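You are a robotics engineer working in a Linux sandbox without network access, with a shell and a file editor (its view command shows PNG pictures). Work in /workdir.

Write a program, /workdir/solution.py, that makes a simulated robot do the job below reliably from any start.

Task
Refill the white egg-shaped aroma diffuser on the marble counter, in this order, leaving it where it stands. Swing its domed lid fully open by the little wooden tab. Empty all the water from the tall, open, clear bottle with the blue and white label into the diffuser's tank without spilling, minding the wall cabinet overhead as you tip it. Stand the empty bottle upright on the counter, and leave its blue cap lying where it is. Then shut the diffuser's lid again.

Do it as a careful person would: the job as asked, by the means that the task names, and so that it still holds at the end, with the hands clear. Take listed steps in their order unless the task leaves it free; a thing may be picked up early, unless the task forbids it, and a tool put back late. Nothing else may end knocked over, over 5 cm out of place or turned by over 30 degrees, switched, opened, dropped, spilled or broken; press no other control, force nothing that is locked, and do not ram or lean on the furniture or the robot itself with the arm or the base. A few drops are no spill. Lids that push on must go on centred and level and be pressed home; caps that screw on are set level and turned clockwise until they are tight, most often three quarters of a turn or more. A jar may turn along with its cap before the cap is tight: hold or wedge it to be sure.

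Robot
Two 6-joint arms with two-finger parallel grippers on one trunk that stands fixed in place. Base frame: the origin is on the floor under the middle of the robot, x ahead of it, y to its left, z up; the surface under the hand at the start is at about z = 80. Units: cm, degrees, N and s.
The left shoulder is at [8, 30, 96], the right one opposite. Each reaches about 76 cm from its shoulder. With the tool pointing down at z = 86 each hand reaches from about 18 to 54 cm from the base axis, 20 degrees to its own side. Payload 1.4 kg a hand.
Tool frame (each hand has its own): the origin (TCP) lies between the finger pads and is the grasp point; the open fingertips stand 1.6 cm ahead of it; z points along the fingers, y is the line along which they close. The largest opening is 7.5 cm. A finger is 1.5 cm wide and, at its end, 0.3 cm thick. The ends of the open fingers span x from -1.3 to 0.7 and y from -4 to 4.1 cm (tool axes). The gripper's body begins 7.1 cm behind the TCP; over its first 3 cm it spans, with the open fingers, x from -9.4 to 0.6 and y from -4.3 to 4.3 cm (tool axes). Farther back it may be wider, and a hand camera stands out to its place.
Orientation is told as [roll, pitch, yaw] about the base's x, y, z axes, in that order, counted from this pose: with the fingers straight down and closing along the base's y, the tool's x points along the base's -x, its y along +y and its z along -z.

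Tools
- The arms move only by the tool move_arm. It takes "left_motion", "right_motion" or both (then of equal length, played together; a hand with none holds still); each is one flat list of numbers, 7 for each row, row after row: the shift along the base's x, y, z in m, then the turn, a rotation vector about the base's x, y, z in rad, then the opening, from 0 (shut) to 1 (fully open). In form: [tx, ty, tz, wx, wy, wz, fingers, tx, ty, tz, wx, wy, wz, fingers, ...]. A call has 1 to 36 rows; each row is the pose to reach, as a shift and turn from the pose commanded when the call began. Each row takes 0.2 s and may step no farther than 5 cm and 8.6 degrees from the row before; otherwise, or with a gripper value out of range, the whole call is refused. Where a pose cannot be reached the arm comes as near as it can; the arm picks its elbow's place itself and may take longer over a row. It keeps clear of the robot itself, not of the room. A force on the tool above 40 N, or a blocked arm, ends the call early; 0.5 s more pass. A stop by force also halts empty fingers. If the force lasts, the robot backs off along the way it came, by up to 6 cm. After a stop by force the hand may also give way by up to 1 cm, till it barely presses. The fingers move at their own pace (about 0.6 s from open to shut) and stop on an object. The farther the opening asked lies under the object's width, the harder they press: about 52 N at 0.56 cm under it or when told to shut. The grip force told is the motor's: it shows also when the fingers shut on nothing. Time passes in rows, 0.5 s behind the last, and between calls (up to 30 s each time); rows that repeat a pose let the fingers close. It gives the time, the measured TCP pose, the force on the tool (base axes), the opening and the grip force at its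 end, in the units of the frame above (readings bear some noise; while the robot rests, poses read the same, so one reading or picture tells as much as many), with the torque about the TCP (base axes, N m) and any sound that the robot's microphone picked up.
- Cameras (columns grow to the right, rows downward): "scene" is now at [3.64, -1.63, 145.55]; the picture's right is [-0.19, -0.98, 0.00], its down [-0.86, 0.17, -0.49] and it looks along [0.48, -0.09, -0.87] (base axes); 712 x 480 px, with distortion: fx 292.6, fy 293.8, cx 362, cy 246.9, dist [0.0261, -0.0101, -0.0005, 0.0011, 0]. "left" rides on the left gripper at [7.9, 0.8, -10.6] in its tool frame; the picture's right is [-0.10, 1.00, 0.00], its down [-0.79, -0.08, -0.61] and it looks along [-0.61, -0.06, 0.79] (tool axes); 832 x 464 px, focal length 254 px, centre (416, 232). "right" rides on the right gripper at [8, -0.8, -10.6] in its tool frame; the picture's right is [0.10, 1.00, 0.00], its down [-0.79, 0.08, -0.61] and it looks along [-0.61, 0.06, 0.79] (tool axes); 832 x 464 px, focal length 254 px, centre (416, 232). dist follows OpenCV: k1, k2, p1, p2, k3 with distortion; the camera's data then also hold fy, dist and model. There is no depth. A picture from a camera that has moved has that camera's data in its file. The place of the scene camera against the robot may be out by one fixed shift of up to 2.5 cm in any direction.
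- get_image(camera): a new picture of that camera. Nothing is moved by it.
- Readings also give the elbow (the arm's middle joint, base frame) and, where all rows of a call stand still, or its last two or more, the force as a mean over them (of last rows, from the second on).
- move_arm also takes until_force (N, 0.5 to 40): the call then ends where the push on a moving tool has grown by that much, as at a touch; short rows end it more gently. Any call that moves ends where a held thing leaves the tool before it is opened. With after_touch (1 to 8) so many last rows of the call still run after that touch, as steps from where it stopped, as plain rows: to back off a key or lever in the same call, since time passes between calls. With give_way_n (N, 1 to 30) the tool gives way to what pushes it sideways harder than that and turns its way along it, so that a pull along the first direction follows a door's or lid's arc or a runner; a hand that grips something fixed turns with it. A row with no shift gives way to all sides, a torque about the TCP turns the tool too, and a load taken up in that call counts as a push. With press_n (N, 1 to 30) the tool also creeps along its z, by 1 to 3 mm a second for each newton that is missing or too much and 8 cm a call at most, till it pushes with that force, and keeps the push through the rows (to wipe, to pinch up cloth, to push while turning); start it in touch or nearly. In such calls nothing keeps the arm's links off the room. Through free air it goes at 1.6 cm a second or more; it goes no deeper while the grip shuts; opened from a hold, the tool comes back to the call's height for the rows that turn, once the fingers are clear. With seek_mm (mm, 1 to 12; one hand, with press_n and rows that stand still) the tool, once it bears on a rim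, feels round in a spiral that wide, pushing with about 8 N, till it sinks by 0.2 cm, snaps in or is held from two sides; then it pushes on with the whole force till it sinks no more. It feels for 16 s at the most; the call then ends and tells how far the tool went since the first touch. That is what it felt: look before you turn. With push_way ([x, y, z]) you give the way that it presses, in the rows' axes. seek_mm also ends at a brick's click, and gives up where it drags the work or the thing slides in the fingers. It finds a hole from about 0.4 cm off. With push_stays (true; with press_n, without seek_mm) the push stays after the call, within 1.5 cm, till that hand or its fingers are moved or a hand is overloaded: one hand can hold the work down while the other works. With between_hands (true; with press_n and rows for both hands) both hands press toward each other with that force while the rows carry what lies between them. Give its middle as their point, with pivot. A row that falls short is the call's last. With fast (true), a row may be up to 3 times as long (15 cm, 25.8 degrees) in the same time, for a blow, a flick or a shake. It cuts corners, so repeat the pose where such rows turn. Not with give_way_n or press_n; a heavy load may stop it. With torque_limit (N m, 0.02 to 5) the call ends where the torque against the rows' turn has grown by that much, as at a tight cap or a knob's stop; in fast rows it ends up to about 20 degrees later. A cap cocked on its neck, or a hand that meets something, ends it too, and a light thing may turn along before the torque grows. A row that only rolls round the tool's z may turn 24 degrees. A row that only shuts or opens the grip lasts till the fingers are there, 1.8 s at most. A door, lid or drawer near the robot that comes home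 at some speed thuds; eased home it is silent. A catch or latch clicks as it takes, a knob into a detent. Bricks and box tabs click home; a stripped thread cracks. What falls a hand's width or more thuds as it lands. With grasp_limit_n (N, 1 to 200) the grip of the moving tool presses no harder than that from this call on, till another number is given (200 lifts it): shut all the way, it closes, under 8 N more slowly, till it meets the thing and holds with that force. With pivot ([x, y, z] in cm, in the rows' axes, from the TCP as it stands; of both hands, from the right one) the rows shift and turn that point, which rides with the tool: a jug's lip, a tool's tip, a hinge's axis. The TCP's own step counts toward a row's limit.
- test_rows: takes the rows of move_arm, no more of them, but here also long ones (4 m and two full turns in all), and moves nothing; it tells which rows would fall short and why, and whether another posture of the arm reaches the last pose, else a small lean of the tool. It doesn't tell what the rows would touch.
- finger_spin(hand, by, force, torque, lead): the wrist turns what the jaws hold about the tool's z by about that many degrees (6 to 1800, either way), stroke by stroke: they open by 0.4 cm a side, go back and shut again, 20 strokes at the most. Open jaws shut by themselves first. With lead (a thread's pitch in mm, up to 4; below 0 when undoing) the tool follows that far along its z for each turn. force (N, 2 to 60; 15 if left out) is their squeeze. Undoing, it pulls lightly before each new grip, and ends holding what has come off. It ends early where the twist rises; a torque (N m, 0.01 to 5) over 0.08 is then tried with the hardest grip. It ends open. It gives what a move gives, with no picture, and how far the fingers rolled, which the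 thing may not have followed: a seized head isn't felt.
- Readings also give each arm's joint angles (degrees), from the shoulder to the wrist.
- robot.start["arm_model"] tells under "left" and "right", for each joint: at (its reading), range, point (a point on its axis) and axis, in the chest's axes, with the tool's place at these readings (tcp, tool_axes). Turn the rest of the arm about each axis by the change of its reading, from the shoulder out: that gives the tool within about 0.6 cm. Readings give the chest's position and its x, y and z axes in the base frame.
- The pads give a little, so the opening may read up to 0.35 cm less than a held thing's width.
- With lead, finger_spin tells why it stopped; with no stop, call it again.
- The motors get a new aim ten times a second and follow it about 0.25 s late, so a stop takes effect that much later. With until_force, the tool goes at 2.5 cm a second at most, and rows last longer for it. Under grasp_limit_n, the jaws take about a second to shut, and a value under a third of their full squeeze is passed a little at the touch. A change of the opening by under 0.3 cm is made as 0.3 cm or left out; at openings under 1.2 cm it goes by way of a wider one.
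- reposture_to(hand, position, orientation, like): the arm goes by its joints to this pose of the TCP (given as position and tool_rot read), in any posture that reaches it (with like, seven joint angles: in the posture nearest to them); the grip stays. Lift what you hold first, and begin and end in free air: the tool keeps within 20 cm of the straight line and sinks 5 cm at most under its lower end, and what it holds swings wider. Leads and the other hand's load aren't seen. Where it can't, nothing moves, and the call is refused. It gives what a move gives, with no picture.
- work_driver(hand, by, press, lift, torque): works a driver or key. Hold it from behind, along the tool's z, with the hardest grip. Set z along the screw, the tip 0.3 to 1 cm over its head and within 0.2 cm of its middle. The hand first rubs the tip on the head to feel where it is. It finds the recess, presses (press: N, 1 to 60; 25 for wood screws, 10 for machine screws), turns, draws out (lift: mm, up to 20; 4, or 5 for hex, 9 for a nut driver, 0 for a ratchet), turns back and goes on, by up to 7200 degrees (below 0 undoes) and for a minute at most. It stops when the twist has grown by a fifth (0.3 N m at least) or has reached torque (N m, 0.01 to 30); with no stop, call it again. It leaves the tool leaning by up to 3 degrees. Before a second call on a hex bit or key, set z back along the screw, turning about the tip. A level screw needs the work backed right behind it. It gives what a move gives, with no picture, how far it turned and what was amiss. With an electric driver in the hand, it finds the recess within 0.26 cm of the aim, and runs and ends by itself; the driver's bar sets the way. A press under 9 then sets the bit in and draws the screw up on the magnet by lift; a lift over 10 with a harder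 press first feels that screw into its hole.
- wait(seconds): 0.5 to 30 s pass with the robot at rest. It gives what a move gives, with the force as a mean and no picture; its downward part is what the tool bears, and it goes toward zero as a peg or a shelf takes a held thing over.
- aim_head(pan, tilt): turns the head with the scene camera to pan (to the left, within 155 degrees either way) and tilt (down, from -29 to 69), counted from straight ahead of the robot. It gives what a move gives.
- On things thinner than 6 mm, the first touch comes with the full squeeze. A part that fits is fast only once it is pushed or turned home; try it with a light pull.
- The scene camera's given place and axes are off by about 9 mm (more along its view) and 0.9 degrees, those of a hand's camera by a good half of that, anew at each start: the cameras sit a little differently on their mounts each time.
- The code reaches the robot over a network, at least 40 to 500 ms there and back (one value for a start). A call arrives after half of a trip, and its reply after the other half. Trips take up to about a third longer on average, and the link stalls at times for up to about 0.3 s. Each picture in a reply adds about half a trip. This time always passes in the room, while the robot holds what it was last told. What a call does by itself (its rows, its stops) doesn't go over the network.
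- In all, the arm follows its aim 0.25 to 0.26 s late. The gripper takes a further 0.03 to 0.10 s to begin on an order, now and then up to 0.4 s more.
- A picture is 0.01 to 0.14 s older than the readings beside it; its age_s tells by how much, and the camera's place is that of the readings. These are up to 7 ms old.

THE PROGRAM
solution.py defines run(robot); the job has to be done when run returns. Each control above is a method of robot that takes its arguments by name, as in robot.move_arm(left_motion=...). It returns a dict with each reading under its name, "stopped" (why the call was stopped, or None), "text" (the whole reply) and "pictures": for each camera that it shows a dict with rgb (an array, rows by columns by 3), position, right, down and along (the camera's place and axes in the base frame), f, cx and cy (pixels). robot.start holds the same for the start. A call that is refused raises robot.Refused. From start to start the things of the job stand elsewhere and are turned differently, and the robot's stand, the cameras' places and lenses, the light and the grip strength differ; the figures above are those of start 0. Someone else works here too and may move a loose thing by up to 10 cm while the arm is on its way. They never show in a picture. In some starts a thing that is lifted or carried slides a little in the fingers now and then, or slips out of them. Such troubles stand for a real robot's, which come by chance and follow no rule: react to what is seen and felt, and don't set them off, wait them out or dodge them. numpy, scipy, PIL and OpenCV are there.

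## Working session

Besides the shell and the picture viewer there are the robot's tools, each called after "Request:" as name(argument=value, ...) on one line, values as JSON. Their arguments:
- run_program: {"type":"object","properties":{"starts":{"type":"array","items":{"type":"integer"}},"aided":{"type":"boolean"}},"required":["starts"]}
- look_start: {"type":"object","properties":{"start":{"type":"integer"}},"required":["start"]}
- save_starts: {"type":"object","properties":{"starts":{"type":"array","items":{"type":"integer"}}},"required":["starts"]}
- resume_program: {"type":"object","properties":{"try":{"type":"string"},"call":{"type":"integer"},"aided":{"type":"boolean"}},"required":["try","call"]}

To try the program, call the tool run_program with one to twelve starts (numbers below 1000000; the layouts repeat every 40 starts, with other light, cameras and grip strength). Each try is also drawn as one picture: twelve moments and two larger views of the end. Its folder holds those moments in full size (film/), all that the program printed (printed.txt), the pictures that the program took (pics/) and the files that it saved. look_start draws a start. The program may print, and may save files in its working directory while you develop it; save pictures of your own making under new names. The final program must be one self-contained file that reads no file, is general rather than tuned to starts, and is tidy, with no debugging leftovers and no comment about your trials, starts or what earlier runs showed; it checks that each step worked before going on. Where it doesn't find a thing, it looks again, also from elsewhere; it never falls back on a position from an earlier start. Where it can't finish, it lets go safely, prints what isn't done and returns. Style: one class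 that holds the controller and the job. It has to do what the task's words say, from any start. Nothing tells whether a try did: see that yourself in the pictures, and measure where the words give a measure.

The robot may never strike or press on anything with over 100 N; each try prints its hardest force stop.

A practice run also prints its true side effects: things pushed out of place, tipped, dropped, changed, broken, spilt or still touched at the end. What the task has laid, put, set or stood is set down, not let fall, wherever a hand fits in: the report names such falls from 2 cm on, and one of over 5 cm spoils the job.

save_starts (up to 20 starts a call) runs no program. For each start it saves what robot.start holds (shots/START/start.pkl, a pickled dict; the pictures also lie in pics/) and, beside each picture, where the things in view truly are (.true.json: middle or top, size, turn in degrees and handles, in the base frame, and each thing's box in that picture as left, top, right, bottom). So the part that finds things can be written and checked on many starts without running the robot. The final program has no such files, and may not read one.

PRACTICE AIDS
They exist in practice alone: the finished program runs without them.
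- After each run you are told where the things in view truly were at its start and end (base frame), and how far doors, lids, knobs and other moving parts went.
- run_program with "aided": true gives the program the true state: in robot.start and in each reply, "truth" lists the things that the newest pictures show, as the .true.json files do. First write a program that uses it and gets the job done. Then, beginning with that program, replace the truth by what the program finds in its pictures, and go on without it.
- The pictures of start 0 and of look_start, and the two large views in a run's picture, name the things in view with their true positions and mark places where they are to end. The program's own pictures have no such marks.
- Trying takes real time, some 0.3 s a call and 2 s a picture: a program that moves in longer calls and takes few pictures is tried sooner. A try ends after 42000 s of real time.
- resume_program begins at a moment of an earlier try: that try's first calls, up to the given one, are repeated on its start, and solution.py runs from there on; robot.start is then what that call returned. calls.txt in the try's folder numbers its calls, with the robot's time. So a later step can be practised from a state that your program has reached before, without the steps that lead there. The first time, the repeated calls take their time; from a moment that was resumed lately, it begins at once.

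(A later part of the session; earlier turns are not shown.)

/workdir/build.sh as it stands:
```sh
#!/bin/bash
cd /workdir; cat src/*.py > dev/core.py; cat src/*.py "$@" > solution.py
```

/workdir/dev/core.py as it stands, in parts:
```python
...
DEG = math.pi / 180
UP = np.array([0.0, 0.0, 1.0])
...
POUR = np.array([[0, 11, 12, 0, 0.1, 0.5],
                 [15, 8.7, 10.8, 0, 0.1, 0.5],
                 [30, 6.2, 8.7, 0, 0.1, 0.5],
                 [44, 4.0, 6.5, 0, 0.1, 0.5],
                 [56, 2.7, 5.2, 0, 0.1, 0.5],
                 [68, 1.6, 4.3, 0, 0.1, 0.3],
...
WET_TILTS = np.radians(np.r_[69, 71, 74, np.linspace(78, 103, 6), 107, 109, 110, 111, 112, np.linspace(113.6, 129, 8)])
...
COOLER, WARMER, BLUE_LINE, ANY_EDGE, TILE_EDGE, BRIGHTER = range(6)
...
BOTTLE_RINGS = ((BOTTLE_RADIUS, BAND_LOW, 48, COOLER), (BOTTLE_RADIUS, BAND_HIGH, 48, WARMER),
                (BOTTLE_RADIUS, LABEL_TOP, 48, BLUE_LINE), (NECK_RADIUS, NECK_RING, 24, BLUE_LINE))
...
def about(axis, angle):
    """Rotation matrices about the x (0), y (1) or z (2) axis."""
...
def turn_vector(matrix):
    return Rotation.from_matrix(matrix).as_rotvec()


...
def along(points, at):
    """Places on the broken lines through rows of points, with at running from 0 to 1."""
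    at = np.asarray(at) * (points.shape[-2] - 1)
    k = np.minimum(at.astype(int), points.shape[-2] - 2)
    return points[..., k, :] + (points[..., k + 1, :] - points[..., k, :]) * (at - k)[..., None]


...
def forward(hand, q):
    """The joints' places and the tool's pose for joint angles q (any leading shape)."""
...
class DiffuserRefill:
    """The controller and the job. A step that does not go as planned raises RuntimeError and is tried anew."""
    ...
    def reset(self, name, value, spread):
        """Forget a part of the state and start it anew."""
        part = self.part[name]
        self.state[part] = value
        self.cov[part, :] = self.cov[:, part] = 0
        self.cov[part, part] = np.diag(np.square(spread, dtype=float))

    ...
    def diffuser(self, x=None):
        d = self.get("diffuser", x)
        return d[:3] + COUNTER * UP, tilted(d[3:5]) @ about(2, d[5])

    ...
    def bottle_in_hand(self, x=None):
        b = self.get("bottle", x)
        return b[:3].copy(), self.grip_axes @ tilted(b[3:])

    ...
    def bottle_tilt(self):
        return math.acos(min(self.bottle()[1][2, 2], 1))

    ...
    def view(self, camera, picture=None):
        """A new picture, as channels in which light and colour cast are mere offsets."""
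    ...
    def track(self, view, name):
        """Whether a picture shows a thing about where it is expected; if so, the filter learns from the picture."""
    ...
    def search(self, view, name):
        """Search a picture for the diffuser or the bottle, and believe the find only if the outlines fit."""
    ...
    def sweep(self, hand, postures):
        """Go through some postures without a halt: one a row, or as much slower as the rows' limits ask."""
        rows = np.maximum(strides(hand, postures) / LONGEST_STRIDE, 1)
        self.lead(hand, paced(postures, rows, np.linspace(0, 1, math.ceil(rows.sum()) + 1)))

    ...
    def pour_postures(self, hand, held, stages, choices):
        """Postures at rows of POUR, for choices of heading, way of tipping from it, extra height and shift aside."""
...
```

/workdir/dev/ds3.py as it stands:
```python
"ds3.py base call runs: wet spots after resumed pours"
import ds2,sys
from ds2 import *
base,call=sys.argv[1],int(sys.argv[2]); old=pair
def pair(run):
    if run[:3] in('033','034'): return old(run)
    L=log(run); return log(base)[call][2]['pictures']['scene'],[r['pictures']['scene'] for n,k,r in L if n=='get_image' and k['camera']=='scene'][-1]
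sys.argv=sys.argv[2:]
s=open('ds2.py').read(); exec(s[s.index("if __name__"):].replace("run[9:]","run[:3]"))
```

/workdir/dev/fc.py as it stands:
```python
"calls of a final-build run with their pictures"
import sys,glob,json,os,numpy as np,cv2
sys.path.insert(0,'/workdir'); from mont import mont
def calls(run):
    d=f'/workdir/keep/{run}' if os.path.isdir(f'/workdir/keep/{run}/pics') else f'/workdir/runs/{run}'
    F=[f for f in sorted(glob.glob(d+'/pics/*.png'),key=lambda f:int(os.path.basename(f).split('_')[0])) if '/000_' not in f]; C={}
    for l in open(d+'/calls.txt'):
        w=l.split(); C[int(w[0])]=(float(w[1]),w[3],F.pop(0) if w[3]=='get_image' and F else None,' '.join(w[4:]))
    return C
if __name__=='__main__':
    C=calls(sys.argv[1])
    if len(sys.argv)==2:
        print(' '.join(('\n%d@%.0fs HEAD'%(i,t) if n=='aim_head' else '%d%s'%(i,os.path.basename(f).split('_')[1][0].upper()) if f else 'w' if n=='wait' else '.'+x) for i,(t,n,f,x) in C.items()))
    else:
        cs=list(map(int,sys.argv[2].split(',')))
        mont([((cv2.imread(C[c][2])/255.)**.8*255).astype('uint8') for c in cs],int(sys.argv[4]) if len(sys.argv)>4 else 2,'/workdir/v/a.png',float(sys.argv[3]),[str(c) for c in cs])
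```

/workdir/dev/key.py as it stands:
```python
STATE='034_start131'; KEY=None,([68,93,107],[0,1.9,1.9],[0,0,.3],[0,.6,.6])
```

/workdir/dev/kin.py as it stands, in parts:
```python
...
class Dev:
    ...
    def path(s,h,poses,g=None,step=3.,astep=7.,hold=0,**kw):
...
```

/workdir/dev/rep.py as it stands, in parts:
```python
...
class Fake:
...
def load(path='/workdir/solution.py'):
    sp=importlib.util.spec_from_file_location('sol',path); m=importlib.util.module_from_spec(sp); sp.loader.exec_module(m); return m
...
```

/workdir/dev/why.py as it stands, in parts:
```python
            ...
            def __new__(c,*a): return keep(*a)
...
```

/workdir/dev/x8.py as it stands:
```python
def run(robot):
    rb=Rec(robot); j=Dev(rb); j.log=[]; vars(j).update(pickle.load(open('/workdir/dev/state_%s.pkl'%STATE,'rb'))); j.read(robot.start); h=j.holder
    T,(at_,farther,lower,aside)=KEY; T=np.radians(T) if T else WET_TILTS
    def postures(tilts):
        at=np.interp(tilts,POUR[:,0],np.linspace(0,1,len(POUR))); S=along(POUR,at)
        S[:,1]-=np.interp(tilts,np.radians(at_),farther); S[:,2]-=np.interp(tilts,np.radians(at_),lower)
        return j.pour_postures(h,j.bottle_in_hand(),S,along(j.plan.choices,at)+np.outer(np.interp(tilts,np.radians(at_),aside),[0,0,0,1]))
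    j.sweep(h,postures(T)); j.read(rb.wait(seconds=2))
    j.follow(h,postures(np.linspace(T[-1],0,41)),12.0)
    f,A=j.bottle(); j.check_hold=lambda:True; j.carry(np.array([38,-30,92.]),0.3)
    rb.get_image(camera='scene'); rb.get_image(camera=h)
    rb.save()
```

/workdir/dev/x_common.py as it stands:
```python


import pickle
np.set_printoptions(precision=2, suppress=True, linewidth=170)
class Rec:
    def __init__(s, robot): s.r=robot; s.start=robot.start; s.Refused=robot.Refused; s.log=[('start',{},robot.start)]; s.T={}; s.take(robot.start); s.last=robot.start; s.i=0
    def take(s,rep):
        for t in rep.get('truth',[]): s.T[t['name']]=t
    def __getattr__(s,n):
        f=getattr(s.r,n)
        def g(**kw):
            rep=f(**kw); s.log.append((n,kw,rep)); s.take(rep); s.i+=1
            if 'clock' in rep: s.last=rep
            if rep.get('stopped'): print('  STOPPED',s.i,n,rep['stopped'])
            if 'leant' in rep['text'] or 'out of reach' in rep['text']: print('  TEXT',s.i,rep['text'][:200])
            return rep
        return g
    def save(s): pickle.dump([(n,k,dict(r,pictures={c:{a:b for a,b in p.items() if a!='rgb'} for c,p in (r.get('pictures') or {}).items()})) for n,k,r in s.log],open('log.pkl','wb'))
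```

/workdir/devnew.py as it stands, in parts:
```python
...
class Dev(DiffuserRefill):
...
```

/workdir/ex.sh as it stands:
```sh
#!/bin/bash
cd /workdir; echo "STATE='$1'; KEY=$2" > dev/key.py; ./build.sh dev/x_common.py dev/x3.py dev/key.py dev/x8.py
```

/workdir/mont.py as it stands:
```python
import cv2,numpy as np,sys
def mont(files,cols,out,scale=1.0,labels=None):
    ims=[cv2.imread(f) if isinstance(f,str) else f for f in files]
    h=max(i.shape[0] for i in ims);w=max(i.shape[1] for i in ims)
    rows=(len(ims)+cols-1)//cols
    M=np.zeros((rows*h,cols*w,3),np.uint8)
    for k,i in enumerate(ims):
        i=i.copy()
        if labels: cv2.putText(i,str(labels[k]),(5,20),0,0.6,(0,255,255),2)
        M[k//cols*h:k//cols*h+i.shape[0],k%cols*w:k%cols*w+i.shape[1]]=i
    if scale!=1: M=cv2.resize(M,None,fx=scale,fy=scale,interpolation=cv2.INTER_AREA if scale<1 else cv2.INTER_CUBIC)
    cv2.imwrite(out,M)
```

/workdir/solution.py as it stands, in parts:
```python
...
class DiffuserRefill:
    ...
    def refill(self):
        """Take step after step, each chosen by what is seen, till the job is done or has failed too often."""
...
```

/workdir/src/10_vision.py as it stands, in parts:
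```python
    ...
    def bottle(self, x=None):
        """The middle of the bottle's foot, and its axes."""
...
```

```bash
cd /workdir/dev && cat > t9.py <<'E'
from rep import *
m=load(); from core import *
j=m.Dev.__new__(m.Dev); vars(j).update(pickle.load(open('state_034_start131.pkl','rb'))); h=j.holder
T,(at_,farther,lower,aside)=m.KEY; T=WET_TILTS
at=np.interp(T,POUR[:,0],np.linspace(0,1,len(POUR))); S=along(POUR,at)
S[:,1]-=np.interp(T,np.radians(at_),farther); S[:,2]-=np.interp(T,np.radians(at_),lower)
P=j.pour_postures(h,j.bottle_in_hand(),S,along(j.plan.choices,at)+np.outer(np.interp(T,np.radians(at_),aside),[0,0,0,1]))
def send(h,path):
    a=forward(h,path); print(np.column_stack([path[1:]/DEG,np.linalg.norm(np.diff(a.tcp,axis=0),axis=1),np.linalg.norm(turn_vector(a.axes[1:]@a.axes[:-1].transpose(0,2,1)),axis=1)/DEG,
      np.linalg.norm(np.diff(turn_vector(a.axes@forward(h,j.command[h]).axes.T),axis=0),axis=1)/DEG]).round(1)); return True
j.send=send; j.sweep(h,P); print(j.plan.choices/[DEG,DEG,1,1])
E
python t9.py
```

```text
[[ 20.9  54.6  43.4  39.7  85.5  73.3   0.3   0.6   0.6]
 [ 20.4  53.7  44.6  38.2  84.1  74.9   0.8   2.5   2.5]
 [ 19.6  53.2  46.7  35.7  82.1  77.2   0.4   3.3   3.3]
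 [ 18.4  52.4  49.8  31.8  79.6  80.5   0.6   4.5   4.5]
 [ 17.2  51.7  53.   27.6  76.8  84.9   0.7   5.6   5.6]
 [ 16.1  50.9  56.1  23.5  74.2  89.5   0.8   5.6   5.6]
 [ 15.   50.1  59.   19.5  71.8  94.3   0.8   5.5   5.5]
 [ 14.6  49.6  60.3  17.6  69.3  99.1   0.7   5.3   5.3]
 [ 14.1  49.4  61.   16.2  66.5 103.7   0.7   5.2   5.2]
 [ 13.2  52.   57.8  19.   62.9 106.2   0.8   5.2   5.3]
 [ 12.7  52.3  56.6  20.1  61.  107.5   0.5   2.2   2.2]
 [ 12.4  52.7  55.4  21.1  59.8 107.8   0.3   1.2   1.2]
 [ 12.1  53.2  54.1  22.1  58.5 108.1   0.3   1.2   1.2]
 [ 11.8  53.7  52.8  23.1  57.2 108.3   0.3   1.2   1.2]
 [ 11.3  54.5  50.5  24.9  55.2 108.7   0.5   1.9   1.9]
 [ 10.6  56.1  46.7  27.7  52.2 109.1   0.8   2.6   2.7]
 [  9.8  58.2  41.7  31.1  48.9 108.9   0.9   2.7   2.8]
 [  9.   61.   35.3  35.2  45.7 108.6   0.9   2.7   2.8]
 [  8.5  63.2  30.5  37.7  43.1 109.8   0.9   2.6   2.6]
 [  8.   66.6  23.1  41.4  40.5 110.6   0.8   2.4   2.5]
 [  7.6  70.9  21.   46.4  38.3 112.2   3.9   8.7   9. ]
 [  7.2  69.   21.   46.9  36.2 114.    2.5   2.3   2.3]]
[[-10.   -20.     0.     0.  ]
 [-15.85 -26.74   1.12   0.72]
 [-18.97 -32.22   2.27   1.26]
 [-19.87 -36.74   3.11   1.51]
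 [-20.12 -39.99   3.11   1.51]
 [-20.91 -43.11   2.28   1.27]
 [-23.38 -46.61   1.24   0.79]
 [-27.65 -48.19   0.56   0.27]
 [-32.21 -46.62   0.56  -0.09]
 [-35.72 -43.24   1.24  -0.2 ]
 [-35.84 -40.9    2.33   0.07]
 [-33.12 -40.13   3.5    0.48]
 [-30.89 -40.01   4.65   0.72]
 [-30.   -40.     6.     0.8 ]]
```

```bash
cd /workdir && ./ex.sh 034_start131 'None,([68,93,107,112,120],[0,1.9,1.9,1.9,1.2],[0,0,.3,.3,.3],[0,.6,.6,.6,0])' && cd dev && python t9.py | sed -n 18,22p
```

```text
 [  9.6  57.3  42.4  31.3  46.1 109.6   0.9   2.7   2.8]
 [  9.1  58.7  39.1  33.   43.5 110.4   0.9   2.4   2.5]
 [  8.6  60.5  35.1  35.   40.9 111.2   0.8   2.4   2.5]
 [  8.1  61.8  31.7  36.4  38.7 112.8   1.    2.3   2.3]
 [  7.7  63.1  28.2  37.6  36.6 114.6   1.1   2.3   2.3]]
```

Request:
resume_program(try="034_start131", call=104, aided=true)

```text
start 131: the program ran to its end; ended at 194 s after 7 calls; force stops 0; side effects: spilled 13 ml or g; water bottle is still touched; something was spilt; picture: runs/037_start131/film.png
truly, at the start (base frame, cm): aroma diffuser lid middle [65.9, -13.8, 92.0], turned to -0.0 degrees (shut 0.0, open 105.0); distilled water bottle middle [36.1, -1.0, 89.4], turned 8.0 degrees; aroma diffuser middle [65.8, -13.9, 85.5], turned 126.0 degrees; body lotion bottle middle [45.0, -41.5, 88.7], turned -100.0 degrees; body lotion bottle pump middle [44.2, -41.4, 99.7], slid to -0.0 (shut 0.0, open 1.4); straightener arm middle [40.2, 11.5, 85.1], turned to 9.0 degrees (shut 0.0, open 9.0); hair straightener middle [42.3, 11.5, 82.1], turned -90.0 degrees; distilled water bottle cap middle [28.0, -15.0, 80.8], turned 90.0 degrees; heat mat middle [42.0, 11.5, 80.2], turned -90.0 degrees; hair dryer middle [53.5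, 46.5, 83.4], turned -99.0 degrees; make-up brush middle [59.8, -41.7, 87.4], turned -169.0 degrees; straightener key middle [53.0, 11.5, 84.1], slid to -0.0 (shut 0.0, open 0.3); brush pot middle [61.0, -40.5, 84.8], turned 90.0 degrees; pegs drawer middle [42.0, -26.5, 63.9], slid to 0.0 (shut 0.0, open 39.0); hair spray can middle [65.0, -28.5, 89.8], turned -95.0 degrees; face cloths drawer middle [42.0, 23.5, 63.9], slid to 0.0 (shut 0.0, open 39.0)
truly, at the end (base frame, cm): aroma diffuser lid middle [60.1, -18.2, 95.6], turned to 105.0 degrees (shut 0.0, open 105.0); distilled water bottle middle [38.2, -29.7, 101.3], turned -58.0 degrees; aroma diffuser middle [65.5, -13.9, 85.5], turned 129.0 degrees; body lotion bottle pump middle [44.2, -41.4, 99.7], slid to -0.0 (shut 0.0, open 1.4); body lotion bottle middle [45.0, -41.5, 88.7], turned -100.0 degrees; make-up brush middle [61.0, -37.7, 88.4], turned 85.0 degrees; distilled water bottle cap middle [28.0, -15.0, 80.8], turned 90.0 degrees; hair spray can cap middle [65.0, -28.5, 100.0], turned -95.0 degrees; make-up brush middle [59.8, -41.7, 87.4], turned -169.0 degrees; hair spray can middle [65.0, -28.5, 89.8], turned -95.0 degrees; make-up brush middle [62.4, -41.1, 87.4], turned -35.0 degrees; brush pot middle [61.0, -40.5, 84.8], turned 90.0 degrees; straightener arm middle [40.2, 11.5, 85.1], turned to 9.0 degrees (shut 0.0, open 9.0); hair straightener middle [42.3, 11.5, 82.1], turned -90.0 degrees; heat mat middle [42.0, 11.5, 80.2], turned -90.0 degrees; hair dryer middle [53.5, 46.5, 83.4], turned -99.0 degrees
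truly, parts that move: aroma diffuser lid turns from 0 (shut) to 105 (open) degrees: -0 at the start, -0 to 105 on the way, 105 at the end; body lotion bottle pump slides from 0 (shut) to 14 (open) mm: -0 at the start, -0 to -0 on the way, -0 at the end; straightener arm turns from 0 (shut) to 9 (open) degrees: 9 at the start, 9 to 9 on the way, 9 at the end; straightener key slides from 0 (shut) to 3 (open) mm: -0 at the start, -0 to -0 on the way, -0 at the end; pegs drawer slides from 0 (shut) to 390 (open) mm: 0 at the start, 0 to 0 on the way, 0 at the end; face cloths drawer slides from 0 (shut) to 390 (open) mm: 0 at the start, 0 to 0 on the way, 0 at the end
```

```bash
cd /workdir/dev && python ds3.py 034_start131 73 033_start131 034_start131 035_start131 037_start131 && cp ../v/a.png ../v/b.png && python - <<'E'
import cv2,glob,numpy as np
from fc import calls
F=[calls('033_start131')[125][2],calls('034_start131')[139][2]]+[sorted(glob.glob('../keep/%s_start131/*scene.png'%n))[-1] for n in('035','037')]
I=np.hstack([cv2.resize(cv2.imread(f)[150:270,320:440],(400,400),interpolation=cv2.INTER_CUBIC) for f in F])
b=cv2.resize(cv2.imread('../v/b.png')[:,:1120],(1600,400)); cv2.imwrite('../v/a.png',np.vstack([b,I]))
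E
cat > aim.py <<'E'
"true aim against the believed one, at the pour's notes"
import re,sys,glob,numpy as np
for f in sorted(glob.glob('/workdir/runs/0[23][0-9]*/notes.txt')):
    if f.split('/')[3][:3] not in sys.argv[1:]: continue
    o=[]
    for l in open(f):
        if ' plan  ' in l: P=eval(l[l.index('[[',5):])
        if ' pour ' in l and ' 44 ' not in l[:22]:
            V=[np.array(re.split('[ ,]+',v.strip()),float) for v in re.findall(r'\[([-0-9., ]+)\]',l)[1:]]; tt,te=map(float,re.search(r'B .*?\] (\d+) / .*?\] (\d+)',l).groups())
            a=np.radians(sum(P[1 if te<80 else 2 if te<115 else 4][:2])); e=np.array([np.cos(a),np.sin(a)]); d=V[2][:2]-V[0][:2]-V[3][:2]+V[1]
            lip=lambda t:np.array([9.4*np.sin(t)+1.25*np.cos(t),9.4*np.cos(t)-1.25*np.sin(t)]); dl=lip(np.radians(tt))-lip(np.radians(te))
            o.append('%3d: far %5.2f side %5.2f up %5.2f tilt %2d'%(te,d@e+dl[0],d@[-e[1],e[0]],V[2][2]-V[3][2]+dl[1],tt-te))
    print(f.split('/')[3].ljust(13),' | '.join(o))
E
python aim.py 028 029 034
```

```text
028_start41    68: far  0.34 side  0.38 up -0.30 tilt  0 | 129: far -0.37 side  0.56 up -0.20 tilt  0
028_start45   
028_start51    68: far  0.27 side  0.46 up -0.60 tilt  0 | 129: far -0.49 side  0.71 up -0.70 tilt  0
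028_start52    67: far  0.20 side -0.30 up -0.40 tilt  0 | 129: far -0.35 side -0.24 up -0.60 tilt  0
028_start53    68: far  0.01 side -0.03 up  0.42 tilt -2 | 129: far  0.36 side  0.06 up  0.13 tilt -2
028_start54    68: far  0.09 side  0.38 up  0.16 tilt -1 | 128: far -0.11 side  0.57 up -0.20 tilt  0
028_start58    68: far -0.09 side  0.00 up  0.52 tilt -2 | 129: far  0.34 side  0.00 up  0.13 tilt -2
028_start59    67: far  0.15 side -0.25 up -0.44 tilt -1 | 129: far -0.03 side -0.26 up -0.59 tilt -1
028_start67    68: far  0.04 side  0.11 up -0.04 tilt -1 | 129: far  0.02 side  0.20 up -0.39 tilt -1
028_start68    68: far  0.18 side  0.46 up -0.50 tilt  0 | 130: far -0.21 side  0.83 up -0.50 tilt  0
028_start72    68: far  0.09 side  0.14 up  0.42 tilt -2 | 129: far  0.17 side  0.09 up  0.01 tilt -1
028_start73    68: far  0.20 side  0.70 up -0.10 tilt  0 | 128: far  0.49 side  0.89 up -0.50 tilt  0
029_start104   68: far  0.19 side -0.70 up -0.40 tilt  0 | 129: far -0.38 side -0.84 up -0.50 tilt  0
029_start105   68: far  0.09 side -0.41 up -0.76 tilt  1 | 129: far -0.22 side -0.89 up -0.51 tilt  1
029_start108   68: far  0.55 side  0.33 up -0.50 tilt  0 | 129: far -0.33 side  0.42 up -0.40 tilt  0
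029_start113   68: far  0.06 side  0.59 up  0.06 tilt -1 | 128: far -0.07 side  0.72 up -0.20 tilt  0
029_start81    68: far  0.21 side  0.51 up -0.76 tilt  1 | 129: far -0.65 side  0.55 up -0.61 tilt  1
029_start82    68: far  0.09 side -0.09 up  0.42 tilt -2 | 129: far  0.38 side -0.15 up -0.19 tilt -1
029_start85    67: far  0.01 side -0.20 up  0.22 tilt -2 | 129: far  0.20 side -0.40 up -0.17 tilt -2
029_start87    68: far  0.15 side -0.62 up -0.20 tilt  0 | 129: far  0.20 side -0.46 up -0.30 tilt  0
029_start90    68: far  0.17 side -0.19 up  0.58 tilt -3 | 129: far  0.98 side  0.35 up -0.25 tilt -3
029_start91    68: far  0.34 side  0.32 up -0.14 tilt -1 | 129: far  0.06 side  0.41 up -0.50 tilt  0
029_start94    69: far -0.31 side -0.07 up  0.26 tilt -1 | 129: far -0.05 side  0.10 up  0.11 tilt -1
029_start96    68: far  0.34 side -0.29 up -0.70 tilt  0 | 129: far -0.34 side -0.62 up -0.60 tilt  0
034_start121   68: far  0.30 side  0.40 up -0.30 tilt  0 | 107: far  0.05 side  0.72 up -0.15 tilt -1 | 129: far -0.15 side  0.65 up -0.09 tilt -1
034_start126   68: far -0.16 side -0.10 up  0.58 tilt -3 | 107: far  0.17 side -0.10 up  0.36 tilt -3 | 129: far  0.26 side  0.03 up  0.25 tilt -3
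034_start131   68: far  0.22 side  0.46 up -0.50 tilt  0 | 108: far -0.02 side  0.41 up -0.30 tilt  0 | 129: far -0.17 side  0.47 up -0.50 tilt  0
```

View /workdir/v/a.png

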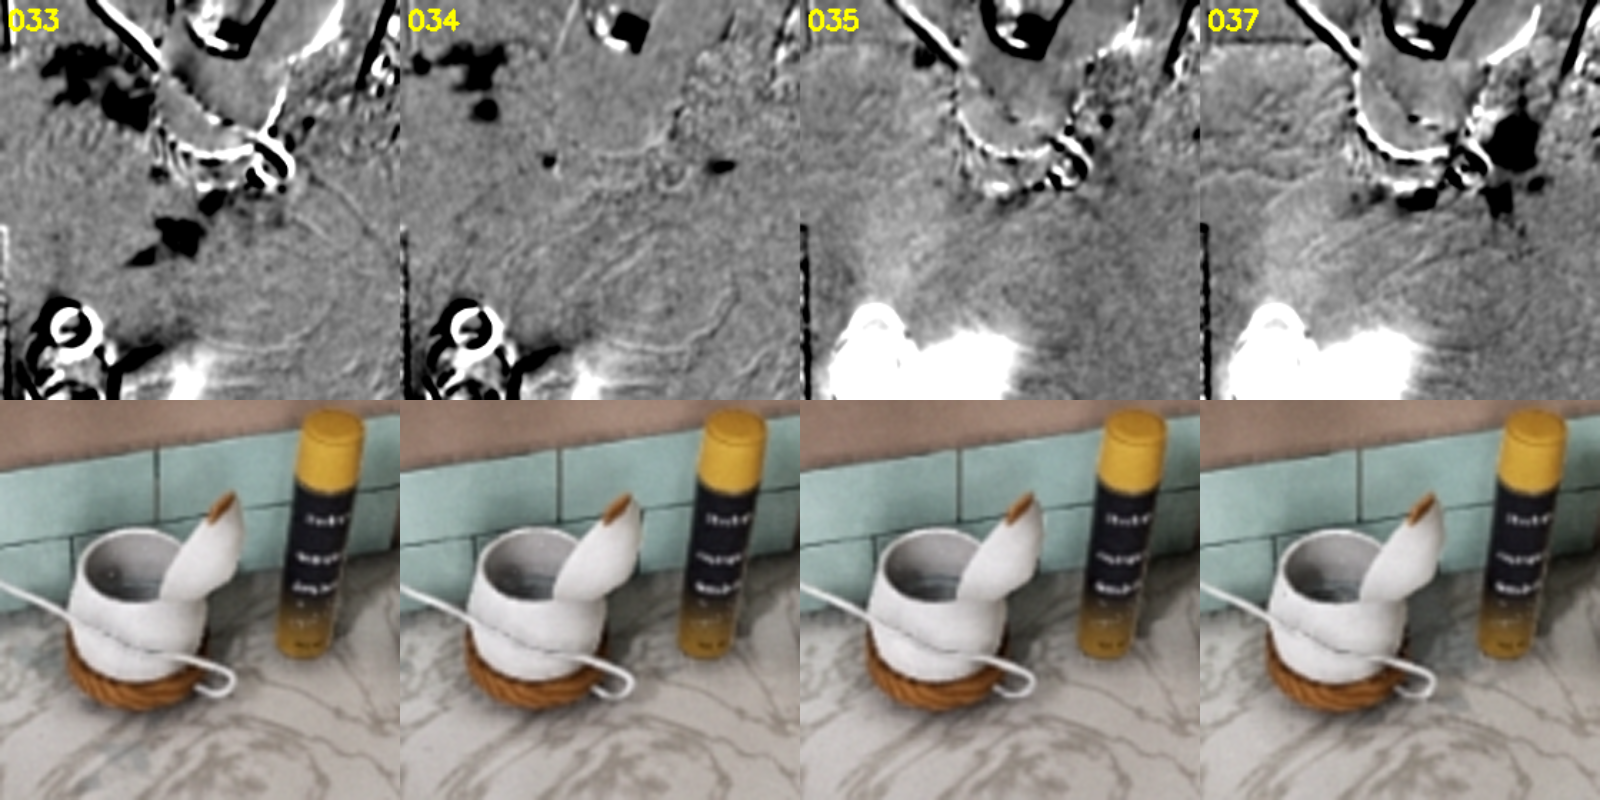

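```bash
cd /workdir && sed -n 1,101p src/10_vision.py && sed -n 165,345p src/10_vision.py
```

```text
    # ------------------------------------------------------------------ what is known

    def start_filter(self):
        """Lay out the state with the spread of each entry."""
        spreads = {"head": [1.6] * 3 + [0.6 * DEG] * 3, "wall": [5.0], "lid": [0.1 * DEG],
                   "diffuser": DIFFUSER_SPREAD, "bottle": BOTTLE_SPREAD}
        for hand in HANDS:
            spreads[hand + " joints"] = np.radians([0.7, 1, 1, 2.5, 2, 2.5])
            spreads[hand + " base"] = [1.3] * 3 + [0.7 * DEG] * 2
            spreads[hand + " rest"] = [0.12] * 3 + [0.2 * DEG] * 3
            spreads[hand + " mount"] = [0.4] * 3 + [0.3 * DEG] * 3
        ends = np.cumsum([len(s) for s in spreads.values()])
        self.part = {name: slice(end - len(s), end) for (name, s), end in zip(spreads.items(), ends)}
        self.spread = np.concatenate(list(spreads.values()))
        self.state = np.zeros(len(self.spread))
        self.cov = np.diag(self.spread ** 2)
        for hand in HANDS:
            # However the joints are off, the fingertips stay within millimetres of their reading.
            slope = self.slopes(lambda x: self.tool(hand, x)[0], self.entries(self.arm_parts(hand)))
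            gain = self.cov @ slope.T @ np.linalg.inv(slope @ self.cov @ slope.T + 0.5 ** 2 * np.eye(3))
            self.cov -= gain @ slope @ self.cov

    @staticmethod
    def arm_parts(hand):
        return [hand + " joints", hand + " base", hand + " rest"]

    def entries(self, names):
        return np.concatenate([np.arange(len(self.state))[self.part[name]] for name in names])

    def get(self, name, x=None):
        return (self.state if x is None else x)[self.part[name]]

    def reset(self, name, value, spread):
        """Forget a part of the state and start it anew."""
        part = self.part[name]
        self.state[part] = value
        self.cov[part, :] = self.cov[:, part] = 0
        self.cov[part, part] = np.diag(np.square(spread, dtype=float))

    def loosen(self, name, spread):
        """Allow for a part of the state having changed."""
        self.cov[self.part[name], self.part[name]] += np.diag(np.square(spread, dtype=float))

    def slopes(self, function, entries, x=None):
        x = self.state if x is None else x
        here = function(x)
        slope = np.zeros((len(here), len(x)))
        for k in entries:
            nudged = x.copy()
            nudged[k] += 1e-4
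            slope[:, k] = (function(nudged) - here) * 1e4
        return slope

    def arm(self, hand, q, x=None):
        """Where the arm truly is at the joint readings q."""
        base, rest = self.get(hand + " base", x), self.get(hand + " rest", x)
        arm, lean = forward(hand, q + self.get(hand + " joints", x)), tilted(base[3:])
        for name in ("shoulder", "elbow", "wrist", "knuckle", "tcp"):
            setattr(arm, name, (getattr(arm, name) - ARM_BASE[hand]) @ lean.T + ARM_BASE[hand] + base[:3] + rest[:3])
        arm.axes = turn(rest[3:]) @ lean @ arm.axes
        return arm

    def tool(self, hand, x=None):
        arm = self.arm(hand, self.joints[hand], x)
        return arm.tcp, arm.axes

    def solve(self, hand, tcp, axes):
        """The joint readings at which the tool truly has these poses."""
        base, rest = self.get(hand + " base"), self.get(hand + " rest")
        lean = tilted(base[3:])
        tcp = (tcp - ARM_BASE[hand] - base[:3] - rest[:3]) @ lean + ARM_BASE[hand]
        return inverse(hand, tcp, (turn(rest[3:]) @ lean).T @ axes) - self.get(hand + " joints")

    def diffuser(self, x=None):
        d = self.get("diffuser", x)
        return d[:3] + COUNTER * UP, tilted(d[3:5]) @ about(2, d[5])

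    def lid(self, x=None, angle=None):
        """The frame in which the lid's shape is that of the shut lid."""
        origin, axes = self.diffuser(x)
        swung = axes @ about(1, -(self.get("lid", x)[0] if angle is None else np.asarray(angle)))
        return origin + axes @ HINGE - swung @ HINGE, swung

    def bottle_in_hand(self, x=None):
        b = self.get("bottle", x)
        return b[:3].copy(), self.grip_axes @ tilted(b[3:])

    def bottle(self, x=None):
        """The middle of the bottle's foot, and its axes."""
        if self.holder is None:
            b = self.get("bottle", x)
            return b[:3] + COUNTER * UP, tilted(b[3:])
        tcp, axes = self.tool(self.holder, x)
        foot, held = self.bottle_in_hand(x)
        return tcp + axes @ foot, axes @ held

    def bottle_tilt(self):
        return math.acos(min(self.bottle()[1][2, 2], 1))

    # ------------------------------------------------------------------ pictures

            return np.zeros((0, 3)), np.zeros((0, 3))
        pixels = self.project(view, pose, world).astype(np.float32)
        first = cv2.convexHull(pixels, returnPoints=False).ravel()
        second = np.roll(first, -1)
        lengths = np.linalg.norm(pixels[second] - pixels[first], axis=1)
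        reach = np.r_[0, np.cumsum(lengths)]
        count = int(np.clip(reach[-1] / spacing, 8, 110))
        at = (np.arange(count) + 0.5) * reach[-1] / count
        k = np.searchsorted(reach, at) - 1
        step = corners[second[k]] - corners[first[k]]
        return corners[first[k]] + step * ((at - reach[k]) / lengths[k])[:, None], unit(step)

    def outlines(self, view, things, x=None):
        """The outline points that the picture should show of these things."""
        pose, frames, found = self.camera_pose(view, x), self.frames(view, x), []

        def pixels_of(frame, points):
            return self.project(view, pose, points @ frames[frame][1].T + frames[frame][0])

        def add(frame, points, directions, kind, keep=True):
            keep, kind = np.broadcast_to(keep, len(points)), np.broadcast_to(kind, len(points))
            found.append((np.full(keep.sum(), frame), points[keep], directions[keep], kind[keep]))

        if "diffuser" in things:
            foot, body, dome = revolve(FOOT_PROFILE[1:]), revolve(BODY_PROFILE), revolve(DOME_PROFILE)
            tab = TAB_MIDDLE + TAB_HALF * np.array([[i, j, k] for i in (-1, 1) for j in (-1, 1) for k in (-1, 1)])
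            hulls = {"foot": pixels_of("diffuser", foot), "body": pixels_of("diffuser", body),
                     "dome": pixels_of("lid", dome), "tab": pixels_of("tab", tab)}
            points, directions = self.silhouette(view, pose, frames["diffuser"], foot, 5)
            add("diffuser", points, directions, COOLER,
                self.depth_inside(hulls["body"], pixels_of("diffuser", points)) < -3)
            for other, frame, corners in (("dome", "diffuser", body), ("body", "lid", dome)):
                points, directions = self.silhouette(view, pose, frames[frame], corners, 5)
                pixels = pixels_of(frame, points)
                on_wood = self.depth_inside(hulls["foot"], pixels)
                add(frame, points, directions, np.where(on_wood > 0, WARMER, ANY_EDGE),
                    (np.abs(on_wood) > 2) & (self.depth_inside(hulls[other], pixels) < -1)
                    & (self.depth_inside(hulls["tab"], pixels) < -4))
            points, directions = self.silhouette(view, pose, frames["tab"], tab, 2.5)
            pixels = pixels_of("tab", points)
            add("tab", points, directions, COOLER,
                self.depth_inside(hulls["foot"], pixels) < np.maximum(self.depth_inside(hulls["body"], pixels), -2))
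        if "bottle" in things:
            eye = (pose[0] - frames["bottle"][0]) @ frames["bottle"][1]
            for radius, height, count, kind in BOTTLE_RINGS:
                points = circle(radius, height, count)
                outward = unit(points * [1, 1, 0])
                facing = (outward * unit(eye - points)).sum(1)
                seen = (facing > 0.1) | (eye[2] > height + 3) if kind == BLUE_LINE else facing > 0.15
                add("bottle", points, np.cross(UP, outward), kind, seen)
            label = np.vstack([circle(BOTTLE_RADIUS, BAND_LOW, 48), circle(BOTTLE_RADIUS, LABEL_TOP, 48)])
            points, directions = self.silhouette(view, pose, frames["bottle"], label, 6)
            add("bottle", points, directions, ANY_EDGE, np.abs(directions[:, 2]) > 0.9)
        if "wall" in things:
            points = np.array([[0, y, TILE_HEIGHT] for y in np.arange(-40, 50, 2.5)])
            add("wall", points, np.tile([0.0, 1, 0], (len(points), 1)), TILE_EDGE)
        if "fingers" in things and view.camera != "scene":
            at = np.r_[np.linspace(0.1, 0.9, 7), 1.5, 2.5, np.linspace(3.2, 3.85, 4), np.linspace(4.1, 4.9, 7)]
            at = at[at > 2] if self.width[view.camera] < 2.5 else at
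            k = at.astype(int)
            for side in (1, -1):
                corners = (FINGER_OUTLINE + [0, self.width[view.camera] / 2, 0]) * [1, side, 1]
                step = corners[k + 1] - corners[k]
                add("fingers", corners[k] + step * (at - k)[:, None], side * unit(step), BRIGHTER)
        frame, point, direction, kind = (np.concatenate(column) for column in zip(*found))
        model = SimpleNamespace(frame=frame, point=point, direction=direction, kind=kind)
        keep = self.visible(view, pose, frames, model, x)
        return SimpleNamespace(**{key: value[keep] for key, value in vars(model).items()})

    @staticmethod
    def placed(frames, model, ahead=0.0):
        world = model.point + ahead * model.direction
        for name, (origin, axes) in frames.items():
            mine = model.frame == name
            world[mine] = world[mine] @ axes.T + origin
        return world

    def visible(self, view, pose, frames, model, x):
        """Which outline points neither a thing nor an arm hides."""
        world = self.placed(frames, model)
        pixels = self.project(view, pose, world)
        keep = ((world - pose[0]) @ pose[1][:, 2] > 2) & self.in_picture(view, pixels, -40)
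        distance = np.linalg.norm(pose[0] - world, axis=1)
        sight = unit(pose[0] - world)
        steps = np.minimum(np.r_[0.4, 0.8, 1.4, np.arange(2.2, 70, 1.6)], distance[:, None])
        ray = world[:, None] + steps[..., None] * sight[:, None]
        local = {name: (ray - origin) @ axes for name, (origin, axes) in frames.items()}
        for frame, profile in (("diffuser", BODY_PROFILE), ("diffuser", FOOT_PROFILE), ("lid", DOME_PROFILE)):
            keep &= profile_distance(profile, local[frame]).min(1) > -0.12
        keep &= (profile_distance(BOTTLE_PROFILE, local["bottle"]).min(1) > 0.2) | (model.frame == "bottle")
        for hand in HANDS:
            if hand == view.camera:
                tcp, axes = frames["fingers"]
                finger = FINGER_HULL + [0, self.width[hand] / 2, 0]
                for corners in (PALM_HULL, finger, finger * [1, -1, 1]):
                    inside = self.depth_inside(self.project(view, pose, corners @ axes.T + tcp), pixels)
                    keep &= (inside < -4) | (model.frame == "fingers") | ((world - tcp) @ axes[:, 0] > 1.5)
            else:
                centres, radii = self.spheres(self.arm(hand, self.joints[hand], x), self.width[hand])
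                offset = centres - world[:, None]
                nearest = np.clip((offset * sight[:, None]).sum(-1), 0, distance[:, None])
                miss = np.linalg.norm(offset - nearest[..., None] * sight[:, None], axis=-1)
                keep &= (miss > np.maximum(radii, 0.8)).all(1) | (model.frame == "fingers")
        return keep

    def drawn(self, view, model, x, ahead=0.0):
        return self.project(view, self.camera_pose(view, x), self.placed(self.frames(view, x), model, ahead))

    def normals(self, view, model, x):
        pixels = self.drawn(view, model, x)
        tangent = unit(self.drawn(view, model, x, 0.02) - pixels)
        return pixels, np.column_stack([tangent[:, 1], -tangent[:, 0]])

    def find_edges(self, view, model, pixels, normals, reach):
        """For each outline point, how far along its normal its kind of edge lies, and whether there is one."""
        offsets = np.arange(-reach, reach + 0.01, 0.5)
        line = pixels[:, None] + normals[:, None] * offsets[:, None]

        def at(channel, shift):
            return self.sample(channel, line + shift * normals[:, None])

        warmer = at(view.warmth, 1.2) - at(view.warmth, -1.2)
        strength = np.choose(model.kind[:, None], [
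            -warmer, warmer, (at(view.warmth, -3) + at(view.warmth, 3)) / 2 - at(view.warmth, 0),
            2 * np.abs(at(view.light, 1) - at(view.light, -1)) + np.abs(warmer),
            3 * np.abs(at(view.green, 1.2) - at(view.green, -1.2)),
            (at(view.grey, 1) - at(view.grey, -1)) / 150 * (at(view.grey, -3) < 110)])
        rows = np.arange(len(pixels))
        best = np.clip(np.argmax(strength * (1 - 0.3 * (offsets / reach) ** 2), 1), 1, len(offsets) - 2)
        before, peak, after = (strength[rows, best + k] for k in (-1, 0, 1))
        curve = np.minimum(before - 2 * peak + after, -1e-6)
        shift = offsets[best] + 0.5 * np.clip(0.5 * (before - after) / curve, -1, 1)
        found = (peak > np.where(model.kind == BLUE_LINE, 0.08, 0.13)) & (peak >= 0.97 * np.maximum(before, after))
        return shift, found & self.in_picture(view, line[rows, best])

    def rough_fit(self, view, things, entries):
        """Search the filter's widest doubts for the state whose coloured outlines fall on coloured edges."""
        model = self.outlines(view, things)
        use = model.kind <= BLUE_LINE
        if use.sum() < 10:
            return self.state.copy()
        model = SimpleNamespace(**{key: value[use] for key, value in vars(model).items()})
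        pixels, normals = self.normals(view, model, self.state)
        values, vectors = np.linalg.eigh(self.cov)
        root = vectors * np.sqrt(np.maximum(values, 0))
        slope = self.slopes(lambda x: self.drawn(view, model, x).ravel(), entries) @ root
        _, sizes, modes = np.linalg.svd(slope, full_matrices=False)
        sizes, modes = sizes[:8] / math.sqrt(len(pixels)), modes[:8]
        moves, sign = slope @ modes.T, np.where(model.kind == COOLER, -1, 1)
        rows, columns = view.grey.shape
        best = np.zeros((1, len(modes)))
        for blur, width in ((5.0, 60.0), (3.5, 8.0), (2.0, 3.5), (1.5, 2.0)):
            smooth = cv2.GaussianBlur(view.warmth, (0, 0), blur)
            across, down = (cv2.Sobel(smooth, -1, i, 1 - i) * blur / 3.2 for i in (1, 0))
            valley = (cv2.GaussianBlur(view.warmth, (0, 0), 2.5 * blur) - smooth) * blur
            tries = best[self.random.integers(len(best), size=2000)]
            tries = tries + self.random.normal(size=tries.shape) * np.minimum(1.3, width / sizes)
            tries[:len(best)] = best
            at = np.rint(pixels + (tries @ moves.T).reshape(len(tries), -1, 2)).astype(int)
            u, v = np.clip(at[..., 0], 0, columns - 1), np.clip(at[..., 1], 0, rows - 1)
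            strength = np.where(model.kind == BLUE_LINE, valley[v, u],
                                sign * (across[v, u] * normals[:, 0] + down[v, u] * normals[:, 1]))
            score = (np.clip(strength, -0.15, 0.4) * self.in_picture(view, at)).sum(1) - 0.25 * (tries ** 2).sum(1)
            best = tries[np.argsort(-score)[:12]]
        return self.state + root @ modes.T @ best[0]

    def fit(self, view, things):
        """Fit the outlines of some things to a picture. Returns the new state, and how much of them was found."""
        if view.camera == "scene":
            names = ["head"]
        else:
            names = self.arm_parts(view.camera) + [view.camera + " mount"]
            things = tuple(things) + ("fingers",)
        if self.holder not in (None, view.camera):
            names += self.arm_parts(self.holder)
        entries = self.entries(names + [name for name in ("diffuser", "bottle", "wall") if name in things] + ["lid"])
        x, information = self.rough_fit(view, things, entries), np.linalg.inv(self.cov)
        for reach in (6, 6, 5, 4, 3, 2.5, 2.5):
            model = self.outlines(view, things, x)
            pixels, normals = self.normals(view, model, x)
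            shift, found = self.find_edges(view, model, pixels, normals, reach)
```

```bash
cd /workdir/dev && sed -n 345,385p ../src/10_vision.py; cat > ev.py <<'E'
"record the looks from the bottle's plan to the pour"
import sys; sys.path.insert(0,'/workdir/dev')
from rep import *
import copy
for run in sys.argv[1:]:
    m=load(f'/workdir/runs/{run}/solution.py'); rb=Fake(run,1e9); j=m.Dev(rb); j.log=[]; K=dict(E=[])
    def hook(tag,*a):
        if tag=='plan' and hasattr(a[0],'held'): K.update(E=[],heading=a[0].approach[0],held=a[0].held,vars=copy.deepcopy({k:v for k,v in vars(j).items() if k not in('robot','log','hook','clutter')}))
        if tag=='track': K['E'].append((a[0].camera,a[0].picture,a[1],copy.deepcopy(j.joints),dict(j.width),j.holder,copy.deepcopy(rb.T)))
        if tag=='pour' and a[1]>110 or tag=='track' and j.holder and j.bottle()[1][2,2]<-.4: raise End
    j.hook=hook; j.give_way=lambda *a:None
    try: j.refill()
    except End: pass
    pickle.dump(K,open(f'/tmp/ev_{run}.pkl','wb')); print(run,len(K['E']),flush=True)
E
ls ../runs/028_start41/pics | wc -l; (python ev.py 034_start121 034_start131 034_start126 029_start{81,82,85,87} & python ev.py 029_start{90,91,94,96,104,105,108,113}; wait)
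```

```text
            shift, found = self.find_edges(view, model, pixels, normals, reach)
            slope = self.slopes(lambda y: (self.drawn(view, model, y) * normals).sum(1), entries, x)
            trust = found / np.where(model.kind == ANY_EDGE, 2.2, 1.2) ** 2
            step = np.zeros(len(x))
            for _ in range(4):
                weight = trust / (1 + ((shift - slope @ step) * 3.5 / reach) ** 2)
                total = information + slope.T @ (slope * weight[:, None])
                step = np.linalg.solve(total, slope.T @ (weight * shift) - information @ (x - self.state))
            x = x + step
        good = found & (np.abs(shift - slope @ step) < 1.3)
        due = self.in_picture(view, pixels) & ((model.kind != ANY_EDGE) | good)
        groups = {"diffuser": np.isin(model.frame, ("diffuser", "lid", "tab")), "bottle": model.frame == "bottle"}
        return SimpleNamespace(state=x, cov=np.linalg.inv(total),
                               found={name: int((good & mine).sum()) for name, mine in groups.items()},
                               due={name: int((due & mine).sum()) for name, mine in groups.items()})

    @staticmethod
    def shows(fit, name):
        return fit.found[name] >= max(20, 0.55 * fit.due[name])

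    def hides(self, view, name):
        """Whether too little of a thing could show in a picture to tell if it is there."""
        model = self.outlines(view, (name,))
        telling = (model.kind != ANY_EDGE) & (model.frame != "tab")
        return (telling & self.in_picture(view, self.drawn(view, model, self.state))).sum() < 20

    def track(self, view, name):
        """Whether a picture shows a thing about where it is expected; if so, the filter learns from the picture."""
        things, kept = THINGS + ("wall",), (self.state.copy(), self.cov.copy())
        fit, held = self.fit(view, things), name == "bottle" and self.holder
        if fit.found[name] < 0.85 * fit.due[name] and not self.hides(view, name):
            self.loosen(name, SLIP if held else NUDGE[name])
            for slide in SLIDES if held and not self.shows(fit, name) else (0,):
                self.get(name)[:3] = self.get(name, kept[0])[:3] - slide * self.grip_axes[:, 2]
                nudged = self.fit(view, things)
                if nudged.found[name] > 1.12 * fit.found[name] + 5:
                    fit = nudged
        self.note("track", view, name, fit)
        self.state, self.cov = (fit.state, fit.cov) if self.shows(fit, name) else kept
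        return self.shows(fit, name)

0
DIVERGED at 104 get_image move_arm
look 11.720826249469527 (32, -45.0, 14.999999999999998, 80.0)
DIVERGED at 115 get_image move_arm
DIVERGED at 116 get_image move_armls: cannot access '../runs/028_start41/pics': No such file or directory
Traceback (most recent call last):
  File "/workdir/dev/ev.py", line 14, in <module>
    pickle.dump(K,open(f'/tmp/ev_{run}.pkl','wb')); print(run,len(K['E']),flush=True)
    ~~~~~~~~~~~^^^^^^^^^^^^^^^^^^^^^^^^^^^^^^^^^^^
_pickle.PicklingError: Can't pickle <function <lambda> at 0x7f9ca1431b20>: attribute lookup <lambda> on __main__ failed
Traceback (most recent call last):
  File "/workdir/dev/ev.py", line 14, in <module>
    pickle.dump(K,open(f'/tmp/ev_{run}.pkl','wb')); print(run,len(K['E']),flush=True)
    ~~~~~~~~~~~^^^^^^^^^^^^^^^^^^^^^^^^^^^^^^^^^^^
_pickle.PicklingError: Can't pickle <function <lambda> at 0x7fd394f41d00>: attribute lookup <lambda> on __main__ failed
```

```bash
cd /workdir/dev && sed -i 's/; j.give_way=lambda \*a:None//' ev.py; export OMP_NUM_THREADS=1 OPENBLAS_NUM_THREADS=1; (python ev.py 034_start121 034_start131 034_start126 029_start{81,82,85,87} & python ev.py 029_start{90,91,94,96,104,105,108,113}; wait) | tr '\n' ';'
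cat > ev2.py <<'E'
"redo the recorded looks with other bottle constants; errors of the held bottle in its own frame"
from off import *
import core,glob,copy
R={f[8:-4]:pickle.load(open(f,'rb')) for f in sorted(glob.glob('/tmp/ev_*.pkl'))}
def setp(r=3.39,lo=2.49,hi=4.12,top=11.45,rs=None,rt=None):
    core.BOTTLE_RADIUS=rs or r; core.BOTTLE_RINGS=((r,lo,48,COOLER),(r,hi,48,WARMER),(rt or r,top,48,BLUE_LINE),BOTTLE_RINGS[3])
def redo(K,show=None):
    j=DiffuserRefill.__new__(DiffuserRefill); vars(j).update(copy.deepcopy(K['vars'])); out=None
    for cam,pic,name,j.joints,j.width,holder,T in K['E']:
        if holder and not j.holder:
            tcp,tool=j.tool(holder); home=j.bottle()[0]; j.holder,j.grip_axes=holder,tool.T@about(2,K['heading']); j.reset('bottle',[*((home-tcp)@tool),0,0],[.3,.3,.3,2*DEG,2*DEG]); first=j.bottle_in_hand()
        v=j.view(cam,pic); j.track(v,name); B=T['distilled water bottle']; D=T['aroma diffuser']
        if holder and 60<B['tilt']<75:
            if show and cam==holder and name=='bottle': show(j,v)
            f,A=j.bottle(); d=j.diffuser()[0]; e=(np.array(B['centre'])-D['centre']+5.5*UP-(f+9.4*A[:,2]-d))@A
            h=j.bottle_in_hand(); out=np.r_[e,(B['tilt']-j.bottle_tilt()/DEG)/(-A[2,0]/np.hypot(*A[2,:2])),((h[0]-first[0])@h[1])[[0,2]],(h[1][:,2]@first[1][:,0])/DEG]
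    return out
if __name__=='__main__':
  for p in sys.argv[1:]:
    eval('setp(%s)'%p); O={n:(K['held'][0][0]<8,redo(K)) for n,K in R.items()}
    if not p:
        for n,o in O.items(): print(n,*o)
    for g in (0,1):
        X=np.array([o for k,o in O.values() if k==g and o is not None]); print(p,'g',g,len(X),X.mean(0),X.std(0),flush=True)
E
time python ev2.py ""
```

```text
DIVERGED at 104 get_image move_arm;029_start90 14;look 11.72082702623376 (32, -45.0, 14.999999999999998, 80.0);DIVERGED at 115 get_image move_arm;DIVERGED at 116 get_image move_arm;034_start121 16;DIVERGED at 116 get_image move_arm;029_start91 16;look 110.29622545291274 (32, -20.0, 25.0, -59.99999999999999);no watch the left arm was held back on its way;DIVERGED at 112 get_image move_arm;DIVERGED at 113 get_image move_arm;034_start131 15;DIVERGED at 108 get_image move_arm;029_start94 14;DIVERGED at 114 get_image move_arm;034_start126 16;DIVERGED at 109 get_image move_arm;029_start96 13;DIVERGED at 110 get_image move_arm;029_start81 16;Setback: the right arm was held back on its way.;DIVERGED at 166 get_image move_arm;029_start104 13;DIVERGED at 107 get_image move_arm;029_start82 14;DIVERGED at 102 get_image move_arm;029_start105 13;DIVERGED at 105 get_image move_arm;029_start85 13;DIVERGED at 117 get_image move_arm;029_start108 15;DIVERGED at 104 get_image move_arm;029_start87 14;DIVERGED at 110 get_image move_arm;029_start113 15;029_start104 True [ 0.88 -0.09 -0.34 -0.09 -0.43  0.16 -0.37]
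029_start105 True [ 0.65 -0.2  -0.1   0.45 -0.5   0.04 -0.04]
029_start108 True [ 0.55 -0.2   0.1   0.48 -0.57  0.06  0.2 ]
029_start113 True [ 0.5   0.2   0.14 -0.11 -0.62  0.1   0.23]
029_start81 True [ 0.76 -0.11  0.03 -0.43 -0.67  0.12  0.42]
029_start82 False [ 0.41 -0.38  0.06 -2.81 -0.67  0.01  2.01]
029_start85 False [ 0.72  0.2  -0.1  -0.23 -0.56  0.09  0.4 ]
029_start87 False [ 0.57 -0.05 -0.02 -1.17 -0.6   0.06 -0.82]
029_start90 False [-0.13 -0.08 -0.18 -0.38  0.07  0.14  0.83]
029_start91 True [ 0.56 -0.2   0.18 -0.93 -0.1  -0.02  0.61]
029_start94 False [ 0.49  0.26 -0.1  -0.95 -0.64  0.12  0.68]
029_start96 True [ 0.59  0.11 -0.13 -0.23 -0.47  0.08 -0.17]
034_start121 True [-0.08 -0.1  -0.   -0.3   0.48 -0.48 -1.83]
034_start126 False [-0.08 -0.01 -0.04 -3.48 -0.46 -0.04  2.85]
034_start131 True [ 0.75 -0.17  0.08 -0.34 -0.5   0.09  0.03]
 g 0 6 [ 0.33 -0.01 -0.06 -1.5  -0.48  0.06  0.99] [0.32 0.21 0.08 1.22 0.25 0.06 1.17]
 g 1 9 [ 0.57 -0.08 -0.   -0.17 -0.37  0.02 -0.1 ] [0.26 0.14 0.15 0.41 0.34 0.18 0.67]
real	1m7.946s
user	1m6.572s
sys	0m1.352s
```

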